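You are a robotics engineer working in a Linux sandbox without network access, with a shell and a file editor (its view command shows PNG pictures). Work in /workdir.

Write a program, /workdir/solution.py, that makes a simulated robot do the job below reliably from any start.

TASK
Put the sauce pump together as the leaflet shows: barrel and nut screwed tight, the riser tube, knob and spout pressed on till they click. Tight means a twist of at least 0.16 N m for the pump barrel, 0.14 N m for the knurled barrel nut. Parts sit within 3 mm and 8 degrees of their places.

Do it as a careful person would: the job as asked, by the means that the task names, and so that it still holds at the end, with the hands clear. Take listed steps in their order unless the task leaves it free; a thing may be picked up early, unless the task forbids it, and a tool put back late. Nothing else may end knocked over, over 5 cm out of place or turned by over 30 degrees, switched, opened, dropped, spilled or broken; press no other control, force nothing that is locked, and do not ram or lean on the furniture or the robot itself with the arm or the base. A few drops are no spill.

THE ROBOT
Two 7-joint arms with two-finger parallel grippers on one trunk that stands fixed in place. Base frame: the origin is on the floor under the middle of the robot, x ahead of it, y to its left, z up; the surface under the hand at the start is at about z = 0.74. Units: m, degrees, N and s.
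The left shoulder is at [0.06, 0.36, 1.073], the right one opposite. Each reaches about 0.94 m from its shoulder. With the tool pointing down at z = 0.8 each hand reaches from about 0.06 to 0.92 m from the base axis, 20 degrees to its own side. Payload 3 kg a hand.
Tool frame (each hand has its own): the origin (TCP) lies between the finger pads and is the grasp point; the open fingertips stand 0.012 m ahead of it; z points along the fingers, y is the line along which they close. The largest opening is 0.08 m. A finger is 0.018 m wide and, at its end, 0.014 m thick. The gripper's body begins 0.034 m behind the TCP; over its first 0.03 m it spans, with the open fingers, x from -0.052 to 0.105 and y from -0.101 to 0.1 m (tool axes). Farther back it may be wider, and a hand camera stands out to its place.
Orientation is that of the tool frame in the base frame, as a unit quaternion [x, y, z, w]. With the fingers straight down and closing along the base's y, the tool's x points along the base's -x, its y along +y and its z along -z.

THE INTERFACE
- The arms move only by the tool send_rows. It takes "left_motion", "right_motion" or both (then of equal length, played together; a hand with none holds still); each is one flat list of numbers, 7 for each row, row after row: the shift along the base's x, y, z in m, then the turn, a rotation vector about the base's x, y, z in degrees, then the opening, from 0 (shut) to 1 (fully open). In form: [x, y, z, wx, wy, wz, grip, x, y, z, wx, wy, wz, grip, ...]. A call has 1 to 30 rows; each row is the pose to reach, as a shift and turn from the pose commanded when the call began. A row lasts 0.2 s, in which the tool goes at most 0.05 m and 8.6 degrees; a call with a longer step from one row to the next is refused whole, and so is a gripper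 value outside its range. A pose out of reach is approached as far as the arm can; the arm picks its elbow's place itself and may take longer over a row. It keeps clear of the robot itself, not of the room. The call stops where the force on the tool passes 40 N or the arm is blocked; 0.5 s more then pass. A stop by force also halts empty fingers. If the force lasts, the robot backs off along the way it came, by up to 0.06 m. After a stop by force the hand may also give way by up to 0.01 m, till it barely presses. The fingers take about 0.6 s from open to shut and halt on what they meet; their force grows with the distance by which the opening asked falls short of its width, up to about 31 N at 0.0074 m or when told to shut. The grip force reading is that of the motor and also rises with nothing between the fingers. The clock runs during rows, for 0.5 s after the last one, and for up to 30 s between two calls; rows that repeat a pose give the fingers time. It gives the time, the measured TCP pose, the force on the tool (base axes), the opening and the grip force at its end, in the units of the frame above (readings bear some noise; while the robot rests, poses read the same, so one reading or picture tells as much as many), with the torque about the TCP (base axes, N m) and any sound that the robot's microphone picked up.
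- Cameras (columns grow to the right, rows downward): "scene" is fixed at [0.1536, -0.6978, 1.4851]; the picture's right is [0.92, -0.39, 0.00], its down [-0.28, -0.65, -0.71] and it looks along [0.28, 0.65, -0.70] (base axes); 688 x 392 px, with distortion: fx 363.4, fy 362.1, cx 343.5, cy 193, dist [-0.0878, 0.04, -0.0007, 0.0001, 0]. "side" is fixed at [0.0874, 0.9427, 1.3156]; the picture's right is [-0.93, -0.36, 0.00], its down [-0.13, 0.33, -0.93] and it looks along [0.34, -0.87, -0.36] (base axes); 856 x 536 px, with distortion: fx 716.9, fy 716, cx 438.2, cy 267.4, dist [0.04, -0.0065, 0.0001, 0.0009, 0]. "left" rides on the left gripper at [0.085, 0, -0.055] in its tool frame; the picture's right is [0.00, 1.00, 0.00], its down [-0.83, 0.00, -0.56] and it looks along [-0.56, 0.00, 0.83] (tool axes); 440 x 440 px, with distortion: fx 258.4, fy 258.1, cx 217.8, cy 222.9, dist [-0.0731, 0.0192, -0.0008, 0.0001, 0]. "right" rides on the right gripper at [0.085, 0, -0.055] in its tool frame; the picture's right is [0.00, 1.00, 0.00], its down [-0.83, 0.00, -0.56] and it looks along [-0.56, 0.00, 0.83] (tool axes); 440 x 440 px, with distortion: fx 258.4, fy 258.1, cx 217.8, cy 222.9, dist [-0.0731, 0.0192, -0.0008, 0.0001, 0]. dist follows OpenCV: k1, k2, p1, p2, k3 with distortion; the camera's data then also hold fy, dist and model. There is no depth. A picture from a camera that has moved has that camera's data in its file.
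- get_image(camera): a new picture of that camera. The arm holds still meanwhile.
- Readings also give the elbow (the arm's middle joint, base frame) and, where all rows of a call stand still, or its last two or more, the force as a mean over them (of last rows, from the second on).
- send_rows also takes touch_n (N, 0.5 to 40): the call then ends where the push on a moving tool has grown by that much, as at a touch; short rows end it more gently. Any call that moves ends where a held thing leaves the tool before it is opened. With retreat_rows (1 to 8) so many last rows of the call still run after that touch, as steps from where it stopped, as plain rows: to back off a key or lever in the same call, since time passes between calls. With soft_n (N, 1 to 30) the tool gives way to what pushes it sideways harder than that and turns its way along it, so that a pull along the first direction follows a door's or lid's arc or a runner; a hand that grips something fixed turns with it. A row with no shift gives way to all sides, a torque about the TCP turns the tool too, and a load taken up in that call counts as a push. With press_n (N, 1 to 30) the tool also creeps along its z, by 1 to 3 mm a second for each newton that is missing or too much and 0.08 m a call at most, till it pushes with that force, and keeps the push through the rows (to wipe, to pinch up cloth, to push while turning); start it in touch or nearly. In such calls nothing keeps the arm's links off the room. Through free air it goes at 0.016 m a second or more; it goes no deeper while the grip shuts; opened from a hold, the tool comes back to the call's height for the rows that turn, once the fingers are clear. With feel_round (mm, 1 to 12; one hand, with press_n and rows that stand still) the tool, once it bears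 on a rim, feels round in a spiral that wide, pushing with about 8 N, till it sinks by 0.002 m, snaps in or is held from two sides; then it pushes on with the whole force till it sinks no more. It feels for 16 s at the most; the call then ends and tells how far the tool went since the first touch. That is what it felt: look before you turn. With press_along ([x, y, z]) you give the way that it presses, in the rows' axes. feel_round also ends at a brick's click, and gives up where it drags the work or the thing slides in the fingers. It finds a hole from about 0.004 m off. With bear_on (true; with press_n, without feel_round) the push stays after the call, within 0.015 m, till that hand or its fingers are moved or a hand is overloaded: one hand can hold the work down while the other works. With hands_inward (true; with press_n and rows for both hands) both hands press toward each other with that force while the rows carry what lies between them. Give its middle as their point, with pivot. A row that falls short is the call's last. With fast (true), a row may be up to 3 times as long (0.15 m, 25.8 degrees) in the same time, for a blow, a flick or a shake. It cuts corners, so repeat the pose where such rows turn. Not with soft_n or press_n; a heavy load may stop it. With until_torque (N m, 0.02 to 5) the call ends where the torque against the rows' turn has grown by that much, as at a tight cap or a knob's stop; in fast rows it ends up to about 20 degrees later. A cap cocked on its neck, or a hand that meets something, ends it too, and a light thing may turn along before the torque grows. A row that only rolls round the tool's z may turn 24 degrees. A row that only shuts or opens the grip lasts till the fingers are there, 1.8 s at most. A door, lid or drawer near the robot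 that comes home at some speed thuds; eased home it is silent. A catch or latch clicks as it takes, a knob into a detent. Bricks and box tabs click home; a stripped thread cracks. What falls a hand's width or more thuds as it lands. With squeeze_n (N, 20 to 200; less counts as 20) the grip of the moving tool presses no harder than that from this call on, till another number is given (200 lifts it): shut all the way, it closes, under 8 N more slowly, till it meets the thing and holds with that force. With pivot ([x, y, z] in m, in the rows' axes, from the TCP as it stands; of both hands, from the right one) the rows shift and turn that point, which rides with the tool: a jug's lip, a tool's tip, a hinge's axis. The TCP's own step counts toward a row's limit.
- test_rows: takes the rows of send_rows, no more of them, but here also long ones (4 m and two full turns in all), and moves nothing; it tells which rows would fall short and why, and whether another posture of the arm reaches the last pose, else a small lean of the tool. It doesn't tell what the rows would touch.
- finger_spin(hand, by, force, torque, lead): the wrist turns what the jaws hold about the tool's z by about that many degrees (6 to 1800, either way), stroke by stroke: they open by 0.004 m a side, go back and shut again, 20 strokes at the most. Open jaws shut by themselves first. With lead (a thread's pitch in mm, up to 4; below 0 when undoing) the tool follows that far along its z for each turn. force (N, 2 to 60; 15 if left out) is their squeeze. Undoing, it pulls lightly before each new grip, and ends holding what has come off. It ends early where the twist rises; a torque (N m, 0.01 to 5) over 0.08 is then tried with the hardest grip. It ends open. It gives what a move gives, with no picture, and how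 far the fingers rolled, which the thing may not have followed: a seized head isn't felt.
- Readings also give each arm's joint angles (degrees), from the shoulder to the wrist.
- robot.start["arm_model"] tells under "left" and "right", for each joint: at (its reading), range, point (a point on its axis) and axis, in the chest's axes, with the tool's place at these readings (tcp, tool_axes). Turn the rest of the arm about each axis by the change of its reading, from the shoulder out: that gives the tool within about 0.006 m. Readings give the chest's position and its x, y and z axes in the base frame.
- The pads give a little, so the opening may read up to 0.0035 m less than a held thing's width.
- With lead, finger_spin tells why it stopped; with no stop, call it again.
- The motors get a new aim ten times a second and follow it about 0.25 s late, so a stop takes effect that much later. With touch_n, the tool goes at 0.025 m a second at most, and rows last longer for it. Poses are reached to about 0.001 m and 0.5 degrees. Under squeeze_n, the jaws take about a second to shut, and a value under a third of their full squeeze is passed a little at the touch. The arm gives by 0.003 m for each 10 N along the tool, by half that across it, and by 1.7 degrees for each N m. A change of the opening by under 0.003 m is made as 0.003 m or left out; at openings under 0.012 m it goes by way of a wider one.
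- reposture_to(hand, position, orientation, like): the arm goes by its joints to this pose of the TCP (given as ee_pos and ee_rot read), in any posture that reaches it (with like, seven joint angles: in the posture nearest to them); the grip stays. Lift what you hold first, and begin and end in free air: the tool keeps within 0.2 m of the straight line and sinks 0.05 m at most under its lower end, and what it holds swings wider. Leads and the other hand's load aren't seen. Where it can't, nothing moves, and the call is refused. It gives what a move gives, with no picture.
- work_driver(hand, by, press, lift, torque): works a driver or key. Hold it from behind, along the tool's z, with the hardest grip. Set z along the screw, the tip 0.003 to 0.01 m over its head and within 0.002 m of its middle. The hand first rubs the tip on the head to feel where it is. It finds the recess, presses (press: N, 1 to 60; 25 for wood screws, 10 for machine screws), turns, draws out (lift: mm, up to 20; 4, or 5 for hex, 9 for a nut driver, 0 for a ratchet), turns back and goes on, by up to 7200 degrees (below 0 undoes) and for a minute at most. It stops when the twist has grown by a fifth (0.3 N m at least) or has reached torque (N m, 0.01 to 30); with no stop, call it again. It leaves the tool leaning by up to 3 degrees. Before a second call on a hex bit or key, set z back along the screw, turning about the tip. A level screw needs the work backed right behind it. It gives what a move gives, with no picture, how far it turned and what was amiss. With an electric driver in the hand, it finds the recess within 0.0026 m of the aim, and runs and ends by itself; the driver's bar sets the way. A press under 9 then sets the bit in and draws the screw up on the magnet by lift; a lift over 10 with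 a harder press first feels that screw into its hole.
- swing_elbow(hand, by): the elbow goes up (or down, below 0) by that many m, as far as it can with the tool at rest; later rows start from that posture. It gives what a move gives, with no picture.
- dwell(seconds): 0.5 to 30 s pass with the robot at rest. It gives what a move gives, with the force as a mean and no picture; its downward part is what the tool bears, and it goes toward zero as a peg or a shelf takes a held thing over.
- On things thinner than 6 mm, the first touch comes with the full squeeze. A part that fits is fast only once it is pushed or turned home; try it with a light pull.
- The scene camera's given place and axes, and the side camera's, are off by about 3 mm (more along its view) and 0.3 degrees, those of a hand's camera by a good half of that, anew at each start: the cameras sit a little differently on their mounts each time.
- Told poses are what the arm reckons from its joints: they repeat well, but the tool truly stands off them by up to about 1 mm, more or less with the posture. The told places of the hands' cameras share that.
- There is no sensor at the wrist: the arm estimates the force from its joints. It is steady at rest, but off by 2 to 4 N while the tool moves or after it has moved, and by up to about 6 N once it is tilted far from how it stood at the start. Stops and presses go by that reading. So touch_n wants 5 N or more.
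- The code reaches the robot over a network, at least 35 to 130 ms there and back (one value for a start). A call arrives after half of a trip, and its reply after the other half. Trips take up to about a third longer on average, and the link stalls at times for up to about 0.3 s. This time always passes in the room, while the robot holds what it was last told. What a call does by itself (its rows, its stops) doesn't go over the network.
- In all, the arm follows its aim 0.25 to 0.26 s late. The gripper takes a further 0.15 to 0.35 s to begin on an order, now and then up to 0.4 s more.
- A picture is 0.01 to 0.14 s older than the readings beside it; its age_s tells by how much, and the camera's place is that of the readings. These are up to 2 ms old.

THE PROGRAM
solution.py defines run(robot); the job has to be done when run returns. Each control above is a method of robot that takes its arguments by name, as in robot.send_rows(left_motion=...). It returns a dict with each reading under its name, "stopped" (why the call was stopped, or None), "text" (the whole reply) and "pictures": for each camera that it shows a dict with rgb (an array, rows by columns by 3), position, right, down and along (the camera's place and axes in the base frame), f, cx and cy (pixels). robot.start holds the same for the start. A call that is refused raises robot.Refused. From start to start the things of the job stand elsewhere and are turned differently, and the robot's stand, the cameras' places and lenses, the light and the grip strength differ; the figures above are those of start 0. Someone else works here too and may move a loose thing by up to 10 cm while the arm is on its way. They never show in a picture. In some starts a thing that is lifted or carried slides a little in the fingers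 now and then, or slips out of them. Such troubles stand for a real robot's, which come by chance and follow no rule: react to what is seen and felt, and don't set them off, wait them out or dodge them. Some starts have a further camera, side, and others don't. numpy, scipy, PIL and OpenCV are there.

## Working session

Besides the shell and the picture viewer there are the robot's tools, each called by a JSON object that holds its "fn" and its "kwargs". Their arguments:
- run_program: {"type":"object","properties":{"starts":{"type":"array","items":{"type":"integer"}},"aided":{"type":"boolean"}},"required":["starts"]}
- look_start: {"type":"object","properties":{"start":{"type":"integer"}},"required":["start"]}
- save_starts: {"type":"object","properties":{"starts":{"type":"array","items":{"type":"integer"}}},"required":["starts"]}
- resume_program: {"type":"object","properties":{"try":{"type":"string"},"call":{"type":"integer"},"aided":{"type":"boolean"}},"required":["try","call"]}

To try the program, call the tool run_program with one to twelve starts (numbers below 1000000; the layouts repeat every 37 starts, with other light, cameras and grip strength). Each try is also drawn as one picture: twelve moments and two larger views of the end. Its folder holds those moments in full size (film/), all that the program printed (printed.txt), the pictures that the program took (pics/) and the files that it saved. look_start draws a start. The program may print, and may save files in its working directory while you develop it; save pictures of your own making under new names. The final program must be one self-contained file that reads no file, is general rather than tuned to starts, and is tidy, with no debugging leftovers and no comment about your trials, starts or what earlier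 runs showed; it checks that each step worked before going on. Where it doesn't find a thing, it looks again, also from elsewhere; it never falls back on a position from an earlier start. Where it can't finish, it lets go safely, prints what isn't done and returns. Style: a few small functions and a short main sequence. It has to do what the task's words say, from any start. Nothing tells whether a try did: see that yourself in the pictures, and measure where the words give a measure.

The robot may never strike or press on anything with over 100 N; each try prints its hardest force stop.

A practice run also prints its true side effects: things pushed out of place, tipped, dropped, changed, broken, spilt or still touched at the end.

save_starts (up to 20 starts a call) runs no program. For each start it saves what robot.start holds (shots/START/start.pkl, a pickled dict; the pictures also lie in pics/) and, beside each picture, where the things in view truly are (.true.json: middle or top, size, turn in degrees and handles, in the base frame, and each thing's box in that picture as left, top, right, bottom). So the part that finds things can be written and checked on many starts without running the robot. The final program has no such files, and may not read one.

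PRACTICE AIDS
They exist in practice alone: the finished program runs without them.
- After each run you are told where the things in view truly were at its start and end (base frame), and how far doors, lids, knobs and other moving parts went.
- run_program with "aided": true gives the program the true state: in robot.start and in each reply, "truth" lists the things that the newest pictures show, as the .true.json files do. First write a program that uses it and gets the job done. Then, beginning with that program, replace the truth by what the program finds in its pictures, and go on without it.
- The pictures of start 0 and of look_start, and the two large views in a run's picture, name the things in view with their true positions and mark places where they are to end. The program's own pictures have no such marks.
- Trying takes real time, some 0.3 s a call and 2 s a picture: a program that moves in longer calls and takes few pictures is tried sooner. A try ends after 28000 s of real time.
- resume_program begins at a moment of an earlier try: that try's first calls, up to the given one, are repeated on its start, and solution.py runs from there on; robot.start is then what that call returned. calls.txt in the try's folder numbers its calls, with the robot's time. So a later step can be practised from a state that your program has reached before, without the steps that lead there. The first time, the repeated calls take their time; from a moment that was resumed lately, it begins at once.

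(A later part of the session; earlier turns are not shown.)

```bash
cd /workdir && cat src/30_vision.py src/35_search.py src/40_scene.py
```

```text
# ---------------------------------------------------------------- seeing

FINE = (2, 2, 1.5, 1, 1, 0.7)
COARSE = (8, 6, 4, 3, 2, 1.5, 1, 1, 0.7)


def edge_points(image):
    """Sub-pixel places, normals and strengths of a colour picture's edges."""
    smooth = cv2.GaussianBlur(np.sqrt(image + 20) * 22, (0, 0), 0.8)
    gx, gy = (cv2.Scharr(smooth, cv2.CV_32F, dx, 1 - dx) / 32 for dx in (1, 0))
    a, b = (gx * gx - gy * gy).mean(2), 2 * (gx * gy).mean(2)
    strength, direction = np.sqrt(np.hypot(a, b)), np.arctan2(b, a) / 2
    nx, ny = np.cos(direction), np.sin(direction)
    v, u = np.indices(strength.shape, np.float32)
    ahead, behind = (cv2.remap(strength, u + s * nx, v + s * ny, cv2.INTER_CUBIC) for s in (1, -1))
    floor = max(1.2, 3 * np.percentile(strength, 35))
    peak = (strength > floor) & (strength >= ahead) & (strength > behind)
    offset = (ahead - behind)[peak] / (2 * (2 * strength - ahead - behind)[peak])
    normals = np.c_[nx[peak], ny[peak]]
    return np.c_[u[peak], v[peak]] + offset[:, None] * normals, normals, np.minimum(strength[peak] / (2 * floor), 1)


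def doubled(normals):
    """Directions with twice the angle, so that opposite ones are alike."""
    return np.stack([normals[..., 0] ** 2 - normals[..., 1] ** 2, 2 * normals[..., 0] * normals[..., 1]], -1)


class Picture:
    """An undistorted picture with its edges and the camera's pose; blockers are bodies in its way."""
    TWIST = 3.0

    def __init__(self, data, pose, blockers=()):
        self.pose, self.blockers = pose, list(blockers)
        self.focal, self.centre = data["f"], np.array([data["cx"], data["cy"]])
        lens = np.array([[data["f"], 0, data["cx"]], [0, data.get("fy", data["f"]), data["cy"]], [0, 0, 1]])
        ideal = np.array([[data["f"], 0, data["cx"]], [0, data["f"], data["cy"]], [0, 0, 1]])
        self.size = np.array(data["rgb"].shape[1::-1])
        maps = cv2.initUndistortRectifyMap(lens, np.array(data.get("dist", np.zeros(5)), float), None, ideal, tuple(self.size), cv2.CV_32FC1)
        self.image = cv2.remap(data["rgb"].astype(np.float32), *maps, cv2.INTER_CUBIC, borderMode=cv2.BORDER_REPLICATE).clip(0, 255)
        self.points, self.normals, self.strengths = edge_points(self.image)
        self.tree = cKDTree(np.c_[self.points, self.TWIST * doubled(self.normals)])

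    def project(self, points):
        local = carry(inverse(self.pose), points)
        return self.focal * local[..., :2] / np.maximum(local[..., 2:], 1e-3) + self.centre

    def shows(self, pixels, margin=3):
        return ((pixels > margin) & (pixels < self.size - 1 - margin)).all(-1)

    def sample(self, layer, points):
        """What a layer over the picture holds where the points are seen, and which of them are in the picture."""
        pixels = self.project(points)
        u, v = np.clip(pixels.round(), 0, self.size - 1).astype(int).T
        return layer[v, u], self.shows(pixels)

    def draw(self, edges):
        """Pixels and picture normals of edges."""
        pixels = self.project(edges[:, :3])
        along = unit(self.project(edges[:, :3] + 1e-4 * edges[:, 3:6]) - pixels)
        return pixels, along[:, ::-1] * (1, -1)

    def edges_of(self, solids, pose, others=()):
        """The edges of a body that this picture should show."""
        eye = self.pose[:3, 3]
        edges = outline_of(solids, pose, eye)
        edges = edges[self.shows(self.project(edges[:, :3]))]
        return edges[~hidden(edges[:, :3], eye, [(solids, pose), *self.blockers, *others])]

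    def cover(self, bodies):
        """The pixels that bodies take up."""
        mask = np.zeros(self.size[::-1], np.uint8)
        for solids, pose in bodies:
            for solid in solids:
                points = carry(pose, solid.skin(10 * MM))
                pixels = self.project(points[carry(inverse(self.pose), points)[:, 2] > 0.02])
                if len(pixels) > 2:
                    cv2.fillConvexPoly(mask, cv2.convexHull(pixels.round().astype(np.int32)), 1)
        return mask

    def colour(self, name):
        """The pixels of that colour, with the bright, pale parts of the picture taken as white."""
        image = cv2.GaussianBlur(self.image, (0, 0), 1) + 4
        pale = image[image[..., 2] < 1.15 * image[..., 0]]
        r, g, b = cv2.split(image / np.median(pale[pale.sum(1) >= np.percentile(pale.sum(1), 65)], 0))
        return {"blue": (b > 1.18 * g) & (b > 1.3 * r), "red": (r > 1.2 * g) & (b > 0.85 * g), "yellow": (b < 0.78 * g) & (r > 0.9 * g) & (g > 0.45),
                "green": (r < 0.85 * g) & (b < g), "black": (b < 1.3 * r) & (r < 1.15 * g) & (r + g + b < 1.6)}[name]

    def match(self, edges, reach):
        """For each model edge: its normal, how far along it the nearest like edge lies, and a weight."""
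        pixels, normals = self.draw(edges)
        _, nearest = self.tree.query(np.c_[pixels, self.TWIST * doubled(normals)])
        offset = self.points[nearest] - pixels
        across = (offset * normals).sum(1)
        aside = np.maximum(np.sqrt(np.maximum((offset ** 2).sum(1) - across ** 2, 0)) - 1, 0)
        skew = 1 - (self.normals[nearest] * normals).sum(1) ** 2
        weight = self.strengths[nearest] * np.exp(-(across ** 2 + aside ** 2) / (2 * reach ** 2) - skew / 0.1)
        return normals, across, weight

    def points_along(self, edges):
        """The indices of the picture's edge points that run along these edges."""
        pixels, normals = self.draw(edges)
        reach = 1.5 + 3 * MM * self.focal / np.linalg.norm(edges[:, :3] - self.pose[:3, 3], axis=1)
        near = self.tree.query_ball_point(np.c_[pixels, self.TWIST * doubled(normals)], reach)
        return [index for normal, indices in zip(normals, near) for index in indices if abs(self.normals[index] @ normal) > 0.97]

    def slopes(self, points, normals):
        """Pixels along the normal for each metre that a point moves."""
        local = carry(inverse(self.pose), points)
        depth = local[:, 2:]
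        return self.focal / depth * np.c_[normals, -(normals * local[:, :2]).sum(1, keepdims=True) / depth] @ self.pose[:3, :3].T


def nudge(step):
    return shift(*step[:3]) @ turn(*np.degrees(step[3:]))


def leeway(sideways, up, tilt, spin):
    """How far a pose may be off, from millimetres and degrees."""
    return np.r_[np.array([sideways, sideways, up]) * MM, np.radians([tilt, tilt, spin])]


def fit(solids, guess, pictures, slack, others=(), reaches=FINE, pivot=None):
    """Moves a model till its edges lie on those of the pictures; gives the pose and the share of edges that do.
    The slack is that of the model's middle, or else of the pivot, along the pivot's axes."""
    pivot = shift(*carry(guess, middle_of(solids))) if pivot is None else pivot
    axes = np.kron(np.eye(2), pivot[:3, :3])
    prior, pose, total = axes @ np.diag(slack ** -2) @ axes.T, guess, np.zeros(6)
    for index, reach in enumerate(reaches):
        if index % 3 == 0:
            own = [carry_edges(inverse(pose), picture.edges_of(solids, pose, others)) for picture in pictures]
        stiffness, pull, middle = prior, -prior @ total, pivot[:3, 3] + total[:3]
        for picture, edges in zip(pictures, own):
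            edges = carry_edges(pose, edges)
            normals, across, weight = picture.match(edges, reach)
            slope = picture.slopes(edges[:, :3], normals)
            rows = np.c_[slope, np.cross(edges[:, :3] - middle, slope)]
            stiffness, pull = stiffness + 0.3 * (rows.T * weight) @ rows, pull + 0.3 * (rows.T * weight) @ across
        step = np.linalg.solve(stiffness, pull)
        pose, total = about(middle, nudge(step)) @ pose, total + step
    return pose, agreement(solids, pose, pictures, others)


def best_fit(solids, guesses, *arguments, **options):
    return max((fit(solids, guess, *arguments, **options) for guess in guesses), key=lambda found: found[1], default=(None, 0))


def agreement(solids, pose, pictures, others=()):
    weights = np.concatenate([picture.match(picture.edges_of(solids, pose, others), 0.8)[2] for picture in pictures])
    return weights.sum() / (len(weights) + 10)


# ---------------------------------------------------------------- searching

class Clues:
    """The edges of a picture that no known body accounts for, as a map of their nearness for each direction."""
    DIRECTIONS, UNSEEN = 12, 0.08

    def __init__(self, picture, parts, fixtures, colour=None):
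        self.picture, self.fixtures, self.nearness = picture, fixtures, {}
        self.unseen = grow(picture.cover(picture.blockers + parts), 2)
        self.unseen[[0, -1]] = self.unseen[:, [0, -1]] = True
        wanted = ~self.unseen & (grow(picture.colour(colour), 3) if colour else grow(~picture.colour("blue"), 2))
        u, v = np.clip(picture.points.round(), 0, picture.size - 1).astype(int).T
        keep = wanted[v, u] & (picture.strengths > 0.6)
        for solids, pose in fixtures * (not colour):
            keep[picture.points_along(picture.edges_of(solids[:1], pose))] = False
        direction = np.arctan2(picture.normals[:, 1], picture.normals[:, 0]) / np.pi * self.DIRECTIONS
        self.gaps = np.empty((self.DIRECTIONS, *wanted.shape), np.float32)
        for index in range(self.DIRECTIONS):
            alike = keep & (abs((direction - index + self.DIRECTIONS / 2) % self.DIRECTIONS - self.DIRECTIONS / 2) < 1.1)
            blank = np.ones(wanted.shape, np.uint8)
            blank[v[alike], u[alike]] = 0
            self.gaps[index] = cv2.distanceTransform(blank, cv2.DIST_L2, 3)

    def vote(self, places, radius):
        """For each place: whether an edge shows within the radius of it, and whether it is in view at all."""
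        eye = self.picture.pose[:3, 3]
        gap, shown = self.picture.sample(np.where(self.unseen, -1, self.gaps.min(0)), places)
        shown &= (gap >= 0) & ~hidden(places, eye, [(solids[:1], pose) for solids, pose in self.fixtures])
        return shown & (gap < 4 + radius * self.picture.focal / np.linalg.norm(places - eye, axis=1)), shown

    def rate(self, edges, poses, reach):
        """For each pose, how much nearer its edges lie to like ones of the picture than chance would have it."""
        if reach not in self.nearness:
            near = np.exp(-np.minimum(self.gaps / reach, 9) ** 2 / 2)
            self.nearness[reach] = np.where(self.unseen, np.float32(self.UNSEEN), near - 0.8 * cv2.blur(near.mean(0), (9, 9)))
        picture, edges = self.picture, edges.astype(np.float32)
        local = (inverse(picture.pose) @ poses).astype(np.float32)
        x, y, z = (local[:, i, :3] @ edges[:, :3].T + local[:, i, 3:] for i in range(3))
        tx, ty, tz = (local[:, i, :3] @ edges[:, 3:6].T for i in range(3))
        z = np.maximum(z, np.float32(0.01))
        normal = np.arctan2(x * tz - tx * z, ty * z - y * tz)
        scale = np.float32(picture.focal) / z
        u, v = (np.clip(scale * (a + edges[:, 6] * b) + np.float32(c + 0.5), 0, int(n - 1)).astype(np.int32)
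                for a, b, c, n in zip((x, y), (np.cos(normal), np.sin(normal)), picture.centre, picture.size))
        direction = (normal * np.float32(self.DIRECTIONS / np.pi) + np.float32(self.DIRECTIONS + 0.5)).astype(np.int32) % self.DIRECTIONS
        return self.nearness[reach][direction, v, u].mean(1)


def grow(mask, pixels):
    return cv2.dilate(mask.astype(np.uint8), cv2.getStructuringElement(cv2.MORPH_ELLIPSE, (2 * pixels + 1,) * 2)) > 0


def grid_round(centre, span, step):
    steps = np.arange(-span, span, step)
    return np.stack(np.meshgrid(centre[0] + steps, centre[1] + steps, TABLE_Z), -1).reshape(-1, 3)


def poses_at(places, turns):
    """Poses from places and rotation vectors in radians."""
    poses = np.tile(np.eye(4), (len(places), 1, 1))
    poses[:, :3, :3], poses[:, :3, 3] = Rotation.from_rotvec(turns).as_matrix(), places
    return poses


def resting_poses(solids, rolls, clues, centre, span, count):
    """Random poses in which a thing may rest round the centre, at places where the pictures show something."""
    corners, middle, grid = corners_of(solids), middle_of(solids), grid_round(centre, span, min(4 * MM, span / 20))
    poses, places_by_height, count = [np.zeros((0, 4, 4))], {}, count // len(rolls) // len(LEVELS)
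    for roll, level in itertools.product(rolls, LEVELS):
        resting = turn(x=roll) @ shift(*-middle)
        height = level * MM - carry(resting, corners)[:, 2].min()
        key = round(height / (6 * MM))
        if key not in places_by_height:
            votes, views = sum(np.array(clue.vote(grid + UP * height, np.ptp(corners, axis=0).min() / 2), int) for clue in clues)
            places_by_height[key] = grid[(votes >= 2) & (votes > 0.7 * views)]
        if len(places_by_height[key]):
            places = RANDOM.choice(places_by_height[key], count) + UP * height
            poses.append(poses_at(places, np.outer(RANDOM.uniform(0, 2 * np.pi, count), UP)) @ resting)
    return np.concatenate(poses)


def best_of(poses, scores, middle, count):
    """The best poses, with only a few of them alike."""
    order = np.argsort(-scores)[:50 * count]
    cells = np.c_[(poses[order, :2, :3] @ middle + poses[order, :2, 3]) / (20 * MM), 0.7 * poses[order, :3, 2]].round().astype(int)
    taken, chosen = collections.Counter(), []
    for index, cell in zip(order, map(tuple, cells)):
        taken[cell] += 1
        if taken[cell] <= max(1, count // 25):
            chosen.append(index)
    return poses[chosen[:count]]


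def unrest(skin, poses, supports, allowance):
    """For each pose, a cost for floating above its supports or sinking into them by more than so many millimetres."""
    points = (poses[:, :3, :3] @ skin.T + poses[:, :3, 3:]).transpose(0, 2, 1)
    return 0.03 * np.maximum(abs(gaps(points.reshape(-1, 3), supports).reshape(points.shape[:2]).min(1)) / MM - allowance, 0)


def some_of(rows, count):
    return rows[np.linspace(0, len(rows) - 1, count).astype(int)]


def varied(poses, middle, slack, count):
    """So many random variations of each pose."""
    poses = np.repeat(poses @ shift(*middle), count, 0)
    steps = RANDOM.normal(0, slack, (len(poses), 6))
    poses[:, :3, :3] = Rotation.from_rotvec(steps[:, 3:]).as_matrix() @ poses[:, :3, :3]
    poses[:, :3, 3] += steps[:, :3]
    return poses @ shift(*-middle)


def sketch_of(solids):
    """The edges of a thing as seen from anywhere: flanks, which always show, count double."""
    edges = np.vstack([carry_edges(solid.frame, solid.edges) for solid in solids])
    return np.repeat(edges, 1 + (edges[:, 6] != 0), 0)


def breed(solids, poses, clues, slack, supports=()):
    """The likeliest few poses of a thing: the given ones are rated, and the better ones varied again and again."""
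    middle, edges = middle_of(solids), sketch_of(solids)
    skin = sparse(skin_of(solids, 3 * MM), 100)
    for reach, points, keep, spread in ((4, 24, 2000, 1), (3, 40, 800, 0.8), (3, 60, 400, 0.7), (2, 90, 200, 0.5), (1.5, 120, 100, 0.3), (1.5, 150, 6, 0)):
        scores = sum(clue.rate(some_of(edges, points), poses, reach) for clue in clues) / len(clues)
        if supports and len(poses):
            better = np.argsort(-scores)[:max(4 * keep, 1000)]
            poses, scores = poses[better], scores[better] - unrest(skin, poses[better], supports, reach)
        poses = best_of(poses, scores, middle, keep)
        if spread and len(poses):
            poses = np.concatenate([poses, varied(poses, middle, spread * slack, 9)])
    return poses


def blue_slabs(pictures):
    """Poses of the blue boards, from left to right."""
    grid = grid_round((0.6, 0), 0.7, 4 * MM) + UP * SLAB[1][2] * MM
    votes = sum(np.logical_and(*picture.sample(picture.colour("blue") & ~grow(picture.cover(picture.blockers), 2), grid)) * 1 for picture in pictures)
    side = round(np.sqrt(len(grid)))
    count, labels, stats, _ = cv2.connectedComponentsWithStats(cv2.morphologyEx((votes > 0).astype(np.uint8).reshape(side, side), cv2.MORPH_OPEN, np.ones((3, 3))))
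    slabs = []
    for label in 1 + np.argsort(-stats[1:, cv2.CC_STAT_AREA])[:2]:
        (x, y), (length, width), spin = cv2.minAreaRect(grid[labels.ravel() == label, :2].astype(np.float32))
        if min(length, width) > 0.15:
            slabs.append(shift(x, y, TABLE_Z) @ turn(z=(spin + (90 if length > width else 180)) % 180 - 90))
    return sorted(slabs, key=lambda pose: -pose[1, 3])


# ---------------------------------------------------------------- the scene

class Scene:
    """What is known to be where. Mounted parts are kept in the block's frame and count as a part of it.
    A trace is the point where a part was lost; decoys are points where something else was taken for it."""

    def __init__(self):
        self.poses, self.mounted, self.traces, self.decoys = {}, {}, {}, collections.defaultdict(list)

    def solids(self, name):
        extra = self.mounted if name == "block" else {}
        return SHAPES[name] + [solid.moved(pose) for part, pose in extra.items() if part not in SUNK for solid in SHAPES[part]]

    def bodies(self, but=None):
        return [(self.solids(name), pose) for name, pose in self.poses.items() if name != but]

    def fixtures(self):
        return [(SHAPES[name], pose) for name, pose in self.poses.items() if name in FIXTURES]

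    def parts(self, but=None):
        return [(self.solids(name), pose) for name, pose in self.poses.items() if name != but and name not in FIXTURES]

    def screens(self, but=None):
        """What may hide a part: the other parts and the boards' pegs."""
        return self.parts(but) + [(solids[1:], pose) for solids, pose in self.fixtures()]

    def last_known(self, name):
        """The point on the table over which a thing was last known to be, or None."""
        point = self.poses[name][:3, 3] if name in self.poses else self.traces.get(name)
        return None if point is None else np.r_[point[:2], TABLE_Z]

    def place(self, name):
        return self.poses["block"] @ shift(0, PLACES[name].y * MM, PLACES[name].z * MM)

    def level(self):
        """A height that is clear of all parts."""
        return max([TABLE_Z + 0.15] + [top_of(*body) for body in self.parts()]) + 0.025

    def find(self, name, pictures, centre, span):
        """The likeliest pose of a part within the span round the centre, and the share of its edges that show."""
        solids, slack = self.solids(name), slack_of(name)
        masks = self.parts(name) + [(SHAPES["print"], pose) for key, pose in self.poses.items() if key == "leaflet"]
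        clues = [Clues(picture, masks, self.fixtures(), COLOURS.get(name)) for picture in pictures]
        seeds = resting_poses(solids, ROLLS[name], clues, centre, span, 90000 if span > 0.1 else 20000)
        known = np.reshape(self.poses.get(name, []), (-1, 4, 4))
        if len(known):
            seeds = np.concatenate([seeds, varied(known, middle_of(solids), 1.5 * slack, 3000)])
        for decoy in self.decoys[name]:
            seeds = seeds[np.linalg.norm((seeds[:, :3] @ np.r_[middle_of(solids), 1] - decoy)[:, :2], axis=1) > 0.04 * (span > 0.1)]
        found = [self.refine(name, guess, pictures) for guess in (*known, *breed(solids, seeds, clues, slack, self.fixtures()))]
        if not found:
            return None, 0
        poses, shares = map(np.array, zip(*found))
        scores = shares + sum(clue.rate(sketch_of(solids), poses, 1.5) for clue in clues) / len(clues)
        return found[np.argmax(scores - unrest(skin_of(solids, 3 * MM), poses, self.fixtures(), 4))]

    def refine(self, name, guess, pictures, reaches=FINE):
        """Fits a part; one that stands nearly upright is taken to stand quite so."""
        solids, slack, screens = self.solids(name), slack_of(name) * (1, 1, 0.3, 0.5, 0.5, 1), self.screens(name)
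        pose, share = fit(solids, guess, pictures, slack, screens, reaches)
        if name in ALIKE_AT_BOTH_ENDS and pose[2, 2] < 0:
            pose = pose @ about(middle_of(solids), DOWN)
        if 0.1 < angle(pose[:3, 2], UP) < 7:
            upright = about(carry(pose, middle_of(solids)), swing(pose[:3, 2], UP)) @ pose
            upright, upright_share = fit(solids, upright, pictures, slack * (1, 1, 1, 0.002, 0.002, 1), screens)
            if upright_share > 0.9 * share:
                return upright, upright_share
        return pose, share


def slack_of(name):
    """Steps in place and turn that move a thing's edges about equally far."""
    degrees = np.degrees(6 * MM / np.linalg.norm(np.ptp(corners_of(SHAPES[name]), axis=0)))
    on_table = name in ("block", "leaflet")
    return leeway(3, 0.3 if on_table else 3, 0.01 if on_table or name in BALLS else degrees, degrees)


def find_leaflet(pictures, boards):
    """The leaflet stands behind the boards."""
    middle = np.mean([pose[:3, 3] for _, pose in boards], 0)
    places = middle + (0.25, 0, 0) + RANDOM.uniform(-0.25, 0.25, (100000, 3)) * (1, 1, 0)
    seeds = poses_at(places, np.outer(RANDOM.uniform(-0.5, 0.5, len(places)), UP))
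    guesses = breed(SHAPES["leaflet"], seeds, [Clues(picture, boards, []) for picture in pictures], slack_of("leaflet"))
    return best_fit(SHAPES["leaflet"], guesses, pictures, slack_of("leaflet"))
```

```bash
cd /workdir && cat src/45_arms.py src/50_hands.py src/55_looking.py
```

```text
# ---------------------------------------------------------------- the arms

class Arm:
    """The kinematics of one arm. Methods take rows of joint angles in degrees."""
    SEEDS = np.array([(0, 10, swivel, 120, wrist, 50, roll) for swivel in (0, 30, -30) for wrist in (0, 90, -90) for roll in (-150, -45, 60)], float)

    def __init__(self, start, side):
        model, chest = start["arm_model"][side], pose_from(start["chest position"], start["chest axes"])
        self.points, self.axes = carry(chest, model["point"]), unit(model["axis"] @ chest[:3, :3].T)
        self.at, self.limits = np.array(model["at"]), np.transpose(model["range"])
        self.tool = chest @ pose_from(model["tcp"], model["tool_axes"])

    def links(self, joints):
        """How each link has moved since the start."""
        turns = (np.radians(joints - self.at)[..., None] * self.axes).reshape(-1, 3)
        moves = poses_at(np.tile(self.points, (len(joints), 1)), turns).reshape(-1, 7, 4, 4) @ [shift(*-point) for point in self.points]
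        return np.stack(list(itertools.accumulate(moves.swapaxes(0, 1), np.matmul)), 1)

    def tools(self, joints):
        return self.links(joints)[:, -1] @ self.tool

    def solve(self, goal, joints, free=(1, 1, 1, 1, 1, 1, 1)):
        """Moves the free joints as little as needed to bring the tool to the goal; gives the rows and a cost for each."""
        for _ in range(40):
            links = self.links(joints)
            tools, axes = links[:, -1] @ self.tool, np.einsum("njab,jb->nja", links[..., :3, :3], self.axes)
            points = np.einsum("njab,jb->nja", links[..., :3, :3], self.points) + links[..., :3, 3]
            error = np.c_[goal[:3, 3] - tools[:, :3, 3], 0.2 * Rotation.from_matrix(goal[:3, :3] @ tools[:, :3, :3].swapaxes(1, 2)).as_rotvec()]
            missed = np.linalg.norm(error, axis=1) > 1 * MM
            if not missed.any():
                break
            slopes = np.dstack([np.cross(axes, tools[:, None, :3, 3] - points), 0.2 * axes]) * np.c_[list(free)]
            step = slopes @ np.linalg.solve(slopes.swapaxes(1, 2) @ slopes + 1e-4 * np.eye(6), error[..., None])
            joints = np.clip(joints + np.clip(np.degrees(step[..., 0]), -25, 25), *self.limits)
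        room = np.minimum(joints - self.limits[0], self.limits[1] - joints)
        elbow = points[:, 3] - self.points[0]
        awkward = missed | (room.min(1) < 4) | (elbow[:, 1] * np.sign(self.points[0, 1]) > 0.11) | (elbow[:, 2] < 0)
        return joints, np.where(awkward, np.inf, np.exp(-room / 15).sum(1) + abs(joints[:, 2]) / 30 + abs(joints[:, 4]) / 200)

    def trace(self, joints, poses):
        """Follows the poses from each row; gives the last rows and the highest costs on the way."""
        worst = np.zeros(len(joints))
        for pose in poses:
            joints, costs = self.solve(pose, joints)
            worst = np.maximum(worst, costs)
        return joints, worst

    def posture(self, goal, *further):
        """The easiest row at the goal from which the further poses can be followed, and its cost: endless if there is none."""
        joints, costs = self.solve(goal, self.SEEDS, free=(1, 1, 0, 1, 1, 1, 1))
        if costs.min() < np.inf:
            costs[costs < np.inf] += self.trace(joints[costs < np.inf], further)[1]
        return joints[[costs.argmin()]], costs.min()

    def lifted(self, pose, joints, height):
        """The pose raised toward that height as far as the arm goes with ease, and the row there."""
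        for higher in lines(pose, shift(z=max(0, height - pose[2, 3])) @ pose, step=0.02):
            moved, costs = self.solve(higher, joints)
            if costs[0] == np.inf and (self.solve(pose, joints)[1][0] < np.inf or abs(moved - joints).max() > 10):
                break
            pose, joints = higher, moved
        return pose, joints


# ---------------------------------------------------------------- the hands

PALM_SKIN = skin_of(PALM, 7 * MM)


def tool_at(x, y, z, yaw=0.0):
    return shift(x, y, z) @ turn(z=yaw) @ DOWN


@functools.lru_cache(None)
def finger_skin(millimetres):
    return skin_of(fingers(millimetres * MM), 3 * MM)


@functools.lru_cache(None)
def part_skin(name):
    return skin_of(SHAPES[name], 6 * MM)


def crowding(pose, opening, bodies):
    """A cost for the gripper's nearness to the bodies; endless if it might touch them."""
    tips = gaps(carry(pose, finger_skin(round(opening / MM))), bodies)
    if tips.min() < 1 * MM:
        return np.inf
    palm = gaps(carry(pose, PALM_SKIN), bodies).min()
    return np.exp(-tips / (4 * MM)).sum() / 10 + 6 * np.exp(-palm / (5 * MM)) if palm > 2.5 * MM else np.inf


class Link:
    """The robot, with its latest readings and the number of clicks heard."""

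    def __init__(self, robot):
        self.robot, self.readings, self.clicks = robot, dict(robot.start), 0

    def call(self, control, **arguments):
        try:
            reply = getattr(self.robot, control)(**arguments)
        except self.robot.Refused as refusal:
            raise Trouble(f"the robot refused {control}: {refusal}") from refusal
        self.readings.update(reply)
        self.clicks += any(sound in str(reply.get("heard")) for sound in ("snap", "click"))
        return reply


class Hand:
    """One arm with its gripper and camera. While it holds a part, hold is that part's pose in the tool frame."""

    def __init__(self, link, scene, side):
        self.link, self.scene, self.side, self.arm = link, scene, side, Arm(link.readings, side)
        self.sign, self.shoulder = 1 if side == "left" else -1, self.arm.points[0]
        self.aim, self.opening, self.lens, self.failures = self.pose, OPEN, CAMERA[:3, 3], []
        self.other = self.part = self.grasp = self.hold = None

    def read(self, key):
        return self.link.readings[f"{self.side}_{key}"]

    @property
    def pose(self):
        return poses_at([self.read("ee_pos")], [Rotation.from_quat(self.read("ee_rot")).as_rotvec()])[0]

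    @property
    def joints(self):
        return np.array([self.read("joint angles")])

    def bodies(self):
        """The gripper and what it holds."""
        held = [(SHAPES[self.part], self.pose @ self.hold)] if self.part else []
        return [(PALM + fingers(self.read("gripper_width")), self.pose), *held]

    def skin(self):
        """Points on the gripper and what it holds, in the tool frame."""
        held = [carry(self.hold, part_skin(self.part))] if self.part else []
        return np.vstack([PALM_SKIN, finger_skin(round(max(self.opening, self.read("gripper_width")) / MM)), *held])

    def easy_yaw(self, point):
        """The tool's yaw at that point with the wrist in the middle of its range."""
        way = point - self.shoulder
        return np.degrees(np.arctan2(way[1], way[0])) - 45 * self.sign

    def strain(self, pose):
        """A rough cost for how awkward a pose is for the arm, and for being like one in which something went wrong."""
        wrist = carry(pose, -0.2 * UP)
        roll = wrapped(heading(swing(pose[:3, 2], -UP) @ pose @ DOWN) - self.easy_yaw(wrist))
        cost = (roll / 130) ** 4 + angle(pose[:3, 2], -UP) / 30 + np.exp((abs(np.linalg.norm(wrist - self.shoulder) - 0.52) - 0.2) / 0.04)
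        return cost + 2 * sum(apart(pose, failure) < 0.1 and turn_between(pose, failure) < 20 for failure in self.failures)

    def motion(self, poses):
        """The rows for these poses, with turns that count on beyond half a turn."""
        rows, turned = [], np.zeros(3)
        for pose in poses:
            short = rotation_vector(pose @ inverse(self.aim))
            turned = min((short, short - 360 * unit(short)), key=lambda vector: np.linalg.norm(vector - turned))
            rows += [*(pose - self.aim)[:3, 3], *turned, self.opening / OPEN]
        return {f"{self.side}_motion": [float(value) for value in rows]}

    def check_grip(self):
        if self.part and not self.grips():
            part, self.part = self.part, None
            self.scene.traces[part] = self.pose[:3, 3]
            raise Trouble(f"the {part} left the {self.side} hand")

    def follow(self, poses, **options):
        """Goes through the poses; tells why it stopped early, if it did."""
        stopped = None
        while poses and not stopped:
            turned = np.cumsum([turn_between(a, b) for a, b in zip([self.aim, *poses], poses[:30])])
            now, poses = poses[:sum(turned < 175)], poses[sum(turned < 175):]
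            reply = self.link.call("send_rows", **self.motion(now), **options)
            stopped = reply["stopped"] or ("out of reach" if "out of reach" in reply["text"] else None)
            self.aim = self.pose if stopped or "press_n" in options else now[-1]
        self.check_grip()
        return stopped

    def move(self, *corners, step=0.045):
        """Goes through free air in straight lines."""
        stopped = self.follow(lines(self.aim, *corners, step=step))
        if stopped:
            raise Trouble(f"the {self.side} hand did not get through: {stopped}")

    def reposture(self, goal, joints):
        """Goes through free air by the joints."""
        place = {"position": goal[:3, 3].tolist(), "orientation": Rotation.from_matrix(goal[:3, :3]).as_quat().tolist()}
        stopped = self.link.call("reposture_to", hand=self.side, like=joints.tolist(), **place)["stopped"]
        self.aim = self.pose if stopped else goal
        self.check_grip()
        if stopped:
            raise Trouble(f"the {self.side} arm did not get through: {stopped}")

    def effort(self, goal, *further):
        return self.arm.posture(goal, *further)[1]

    def arrives(self, goal, *further):
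        """Goes up, across over all things and down to the goal, if the arm can go on from there through the further poses.
        It crosses in a straight line where that leaves the elbow well placed. Balls, which bounce, are carried low and slowly."""
        posture, effort = self.arm.posture(goal, *further)
        skin, bodies, ball = self.skin()[::3], self.scene.bodies() + self.other.bodies(), self.part in BALLS
        lowest = (TABLE_Z + 0.04 if ball else self.scene.level()) - min((skin @ pose[2, :3]).min() for pose in (self.aim, goal))
        for margin, height in itertools.product((20 * MM, 5 * MM), lowest + np.arange(0, 0.2, 0.02)) if effort < np.inf else ():
            (first, start), (last, end) = self.arm.lifted(self.aim, self.joints, height), self.arm.lifted(goal, posture, height)
            reached, costs = self.arm.trace(start, lines(first, last))
            straight = costs[0] < np.inf and abs(reached - end).max() < 20
            crossing = [first, *lines(first, last)] if straight else self.arm.tools(np.linspace(start[0], end[0], 20))
            if gaps(np.vstack([carry(pose, skin) for pose in crossing]), bodies).min() > margin:
                if not straight:
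                    self.move(first)
                    self.reposture(last, end[0])
                self.move(*[first, last] * bool(straight), goal, step=0.012 if ball else 0.045)
                return True
        return False

    def travel(self, goal, *further):
        if not self.arrives(goal, *further):
            raise Trouble(f"the {self.side} hand has no way to {goal[:3, 3].round(2)}")

    def settle(self, goal):
        """Goes to a pose close by and makes up for what the arm falls short of it."""
        for _ in range(2):
            self.aim = self.pose
            if apart(self.aim, goal) > 0.3 * MM or turn_between(self.aim, goal) > 0.3:
                self.move(goal)

    def creep(self, goal):
        """Goes slowly in a straight line to the goal or a touch; gives the way that is left."""
        way = unit(goal[:3, 3] - self.aim[:3, 3])
        while True:
            before = self.pose
            stopped = self.follow(lines(self.aim, goal, step=2.5 * MM), touch_n=6)
            left = (goal - self.pose)[:3, 3] @ way
            if stopped == "out of reach":
                raise Trouble(f"the {self.side} hand is at the end of its reach")
            if stopped:
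                self.aim = shift(*-left * way) @ goal
            if not stopped or apart(before, self.pose) < 1 * MM or left < 0.5 * MM:
                return left

    def jaws(self, opening):
        self.opening = opening
        self.follow([self.aim])

    def grips(self):
        return abs(self.read("gripper_width") - self.opening) > 1.5 * MM

    def release(self, opening):
        self.part = None
        self.jaws(opening)

    def park(self):
        """Takes the hand out of the way."""
        home = tool_at(0.36, 0.4 * self.sign, 1.1, yaw=-45 * self.sign)
        if apart(self.aim, home) > 0.01:
            self.travel(home)

    def look(self):
        data = self.link.call("get_image", camera=self.side)["pictures"][self.side]
        camera = pose_from(carry(self.pose, self.lens), [data["right"], data["down"], data["along"]])
        return Picture(data, camera, [(fingers(self.read("gripper_width"), 1.5), self.pose)])

    def look_at(self, point, roll, height, aside=0.0):
        """A picture with the fingers pointing down from about that height over the point, moved aside toward the camera."""
        self.opening = self.opening if self.part else OPEN
        inward = unit((self.shoulder - point) * (1, 1, 0))
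        for nearer, higher in itertools.product((0, 0.05, 0.1, 0.2), np.arange(0, 0.2, 0.01)):
            place = point + (height + higher) * UP + nearer * inward
            pose = tool_at(*place, yaw=self.easy_yaw(place) + roll) @ shift(x=aside)
            if gaps(carry(pose, self.skin()), self.scene.bodies()).min() > 20 * MM and self.arrives(pose):
                return self.look()
        raise Trouble(f"the {self.side} hand can't look at {point.round(2)}")

    def calibrate(self, pictures):
        """Finds where the lens really sits from where the pictures show the open fingers, and corrects the pictures."""
        last, tool = pictures[-1], self.pose
        data = {"rgb": np.mean([picture.image for picture in pictures], 0), "f": last.focal, "cx": last.centre[0], "cy": last.centre[1]}
        blend = Picture(data, inverse(tool) @ last.pose)
        guesses = [shift(*np.array(offset) * MM) for offset in itertools.product(range(-6, 7), range(-5, 6), range(-4, 5, 2))]
        guesses.sort(key=lambda guess: -blend.match(carry_edges(guess, PAD_EDGES[0].edges), 1.5)[2].sum())
        offset = best_fit(PAD_EDGES, guesses[:4], [blend], leeway(2, 2, 0.01, 0.01))[0][:3, 3]
        self.lens = self.lens - offset
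        for picture in pictures:
            picture.pose = picture.pose @ shift(*-offset @ CAMERA[:3, :3])


# ---------------------------------------------------------------- finding things

GLIMPSED, RECOGNISED = 0.18, 0.25


class Cell:
    """The two hands and the scene before them."""

    def __init__(self, robot):
        self.link, self.scene = Link(robot), Scene()
        self.hands = [Hand(self.link, self.scene, side) for side in HANDS]
        self.hands[0].other, self.hands[1].other = self.hands[::-1]
        self.active = self.hands[0]

    def use(self, hand):
        hand.other.park()
        self.active = hand
        return hand

    def stand_back(self):
        for hand in sorted(self.hands, key=lambda hand: bool(hand.part)):
            hand.park()

    def nearer(self, point):
        """The hand on the point's side of the gap between the boards."""
        return self.hands[int(point[1] < np.mean([self.scene.poses[board][1, 3] for board in BOARDS]))]

    def observer(self, point):
        hand = self.nearer(point)
        return self.use(hand.other if hand.part else hand)


def look_round(hand, centre):
    return [hand.look_at(centre, roll * hand.sign, 0.25, 0.06) for roll in (110, 20, -70, -140)]


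def find_boards(cell):
    """Looks over the table till both boards show; gives each hand's pictures."""
    pictures = [[], []]
    for x, y in ((0.42, 0.25), (0.32, 0.33), (0.55, 0.2)):
        for hand, own in zip(cell.hands, pictures):
            hand.travel(tool_at(x, y * hand.sign - 0.05, 1.12))
            own.append(hand.look())
        slabs = blue_slabs(sum(pictures, []))
        if len(slabs) == len(BOARDS):
            cell.scene.poses.update(zip(BOARDS, slabs), table=slabs[1], wall=slabs[1])
            return pictures
    raise Trouble("the boards are not to be seen")


def survey(cell):
    """Calibrates the hand cameras and finds the boards, the leaflet and all parts that show."""
    scene, pictures = cell.scene, find_boards(cell)
    for hand, board, own in zip(cell.hands, BOARDS, pictures):
        own += look_round(cell.use(hand), scene.poses[board][:3, 3])
        hand.calibrate(own)
        scene.poses[board] = fit(SHAPES[board][:1], scene.poses[board], own, leeway(10, 0.01, 0.01, 3), reaches=COARSE)[0]
    leaflet, share = find_leaflet(pictures[0][:-2] + pictures[1][:-2], [(SHAPES[board], scene.poses[board]) for board in BOARDS])
    if share > 0.25:
        scene.poses["leaflet"] = leaflet
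    for (board, names), own in zip(BOARDS.items(), pictures):
        for name in names:
            spot(scene, name, own, scene.poses[board][:3, 3])


def spot(scene, name, pictures, centre):
    pose, share = scene.find(name, pictures, centre, 0.33)
    if share > GLIMPSED:
        scene.poses[name] = pose
    return share > GLIMPSED


def inspect(cell, name, roll=0):
    """Looks at a thing from close by; gives the pictures if it is about where it was thought to be."""
    scene = cell.scene
    middle = carry(scene.poses[name], middle_of(scene.solids(name)))
    hand = cell.observer(middle)
    pictures = [hand.look_at(middle, (roll + side) * hand.sign, 0.07) for side in (-50, 50)]
    pose, share = scene.find(name, pictures, middle, 0.035)
    if share > RECOGNISED:
        scene.poses[name] = pose
        return pictures
    scene.decoys[name].append(middle)


def missing(scene, name, pictures):
    """Whether pictures that should show a part don't."""
    solids, screens = scene.solids(name), scene.screens(name)
    shown = [picture for picture in pictures if len(picture.edges_of(solids, scene.poses[name], screens)) > 20]
    return len(shown) > 2 and scene.refine(name, scene.poses[name], shown)[1] < 0.18


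def locate(cell, name):
    """Finds a thing where it was, else round there, else anywhere on the table; gives close pictures of it."""
    scene = cell.scene
    pictures = name in scene.poses and inspect(cell, name)
    boards = [scene.poses[board][:3, 3] for board in sorted(BOARDS, key=lambda board: name not in BOARDS[board])]
    centres = [scene.last_known(name), *boards, *(np.mean(boards, 0) + (x, y, 0) for x, y in itertools.product((-0.12, 0.12), (0, 0.4, -0.4)))]
    for centre, roll in zip([centre for centre in centres if centre is not None], itertools.cycle((0, 80, -80))):
        if pictures:
            break
        around = look_round(cell.observer(centre), centre)
        moved = [part for part in PLACES if part != name and part in scene.poses and missing(scene, part, around)]
        for part in moved:
            scene.traces[part] = scene.poses.pop(part)[:3, 3]
        found = spot(scene, name, around, centre)
        for part in moved:
            spot(scene, part, around, centre)
        pictures = found and inspect(cell, name, roll)
    if not pictures:
        raise Trouble(f"the {name} is not to be found")
    return pictures


def mate_of(scene, name):
    """The solids and pose of what a part goes onto."""
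    mate = PLACES[name].mate
    return SHAPES[mate], scene.poses["block"] @ scene.mounted.get(mate, np.eye(4))


def measure_block(scene, pictures, held=()):
    """Fits the assembly to close pictures; tells whether it is about where it was."""
    pose, share = fit(scene.solids("block"), scene.poses["block"], pictures, leeway(2, 0.3, 0.01, 1), [*held, *scene.screens("block")], COARSE[2:])
    if share > RECOGNISED and apart(pose, scene.poses["block"]) < 6 * MM:
        scene.poses["block"] = pose
        return True
    return False


def study(cell, hand):
    """Measures the assembly with an empty hand, and looks for it if it has gone."""
    scene = cell.scene
    if "block" in scene.poses:
        top = np.r_[carry(scene.poses["block"], (0, -SOCKET_GAP * MM / 2, 0))[:2], top_of(scene.solids("block"), scene.poses["block"])]
        if measure_block(scene, [cell.use(hand).look_at(top, roll * hand.sign, 0.05, -0.02) for roll in (50, -50)]):
            return
    locate(cell, "block")


def height_in_place(cell, name):
    """How far above its place the part is seen in the assembly, or None if it isn't."""
    scene, hand = cell.scene, cell.active
    for roll in (0, 90, -90):
        top = np.r_[scene.place(name)[:2, 3], top_of(SHAPES[name], scene.place(name))]
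        picture = hand.look_at(top, roll * hand.sign, 0.06, -0.07 if name in SUNK else 0)
        measure_block(scene, [picture], [(SHAPES[name], scene.place(name))])
        guesses = [shift(z=lift) @ scene.place(name) for lift in np.linspace(0, THREAD_LENGTH, 3 if name in SCREWED else 1)]
        pose, share = best_fit(SHAPES[name], guesses, [picture], leeway(0.7, 1, 0.01, 1), scene.screens(name))
        offset = (pose - scene.place(name))[:3, 3]
        if share > RECOGNISED and np.hypot(*offset[:2]) < 3 * MM:
            return offset[2]
```

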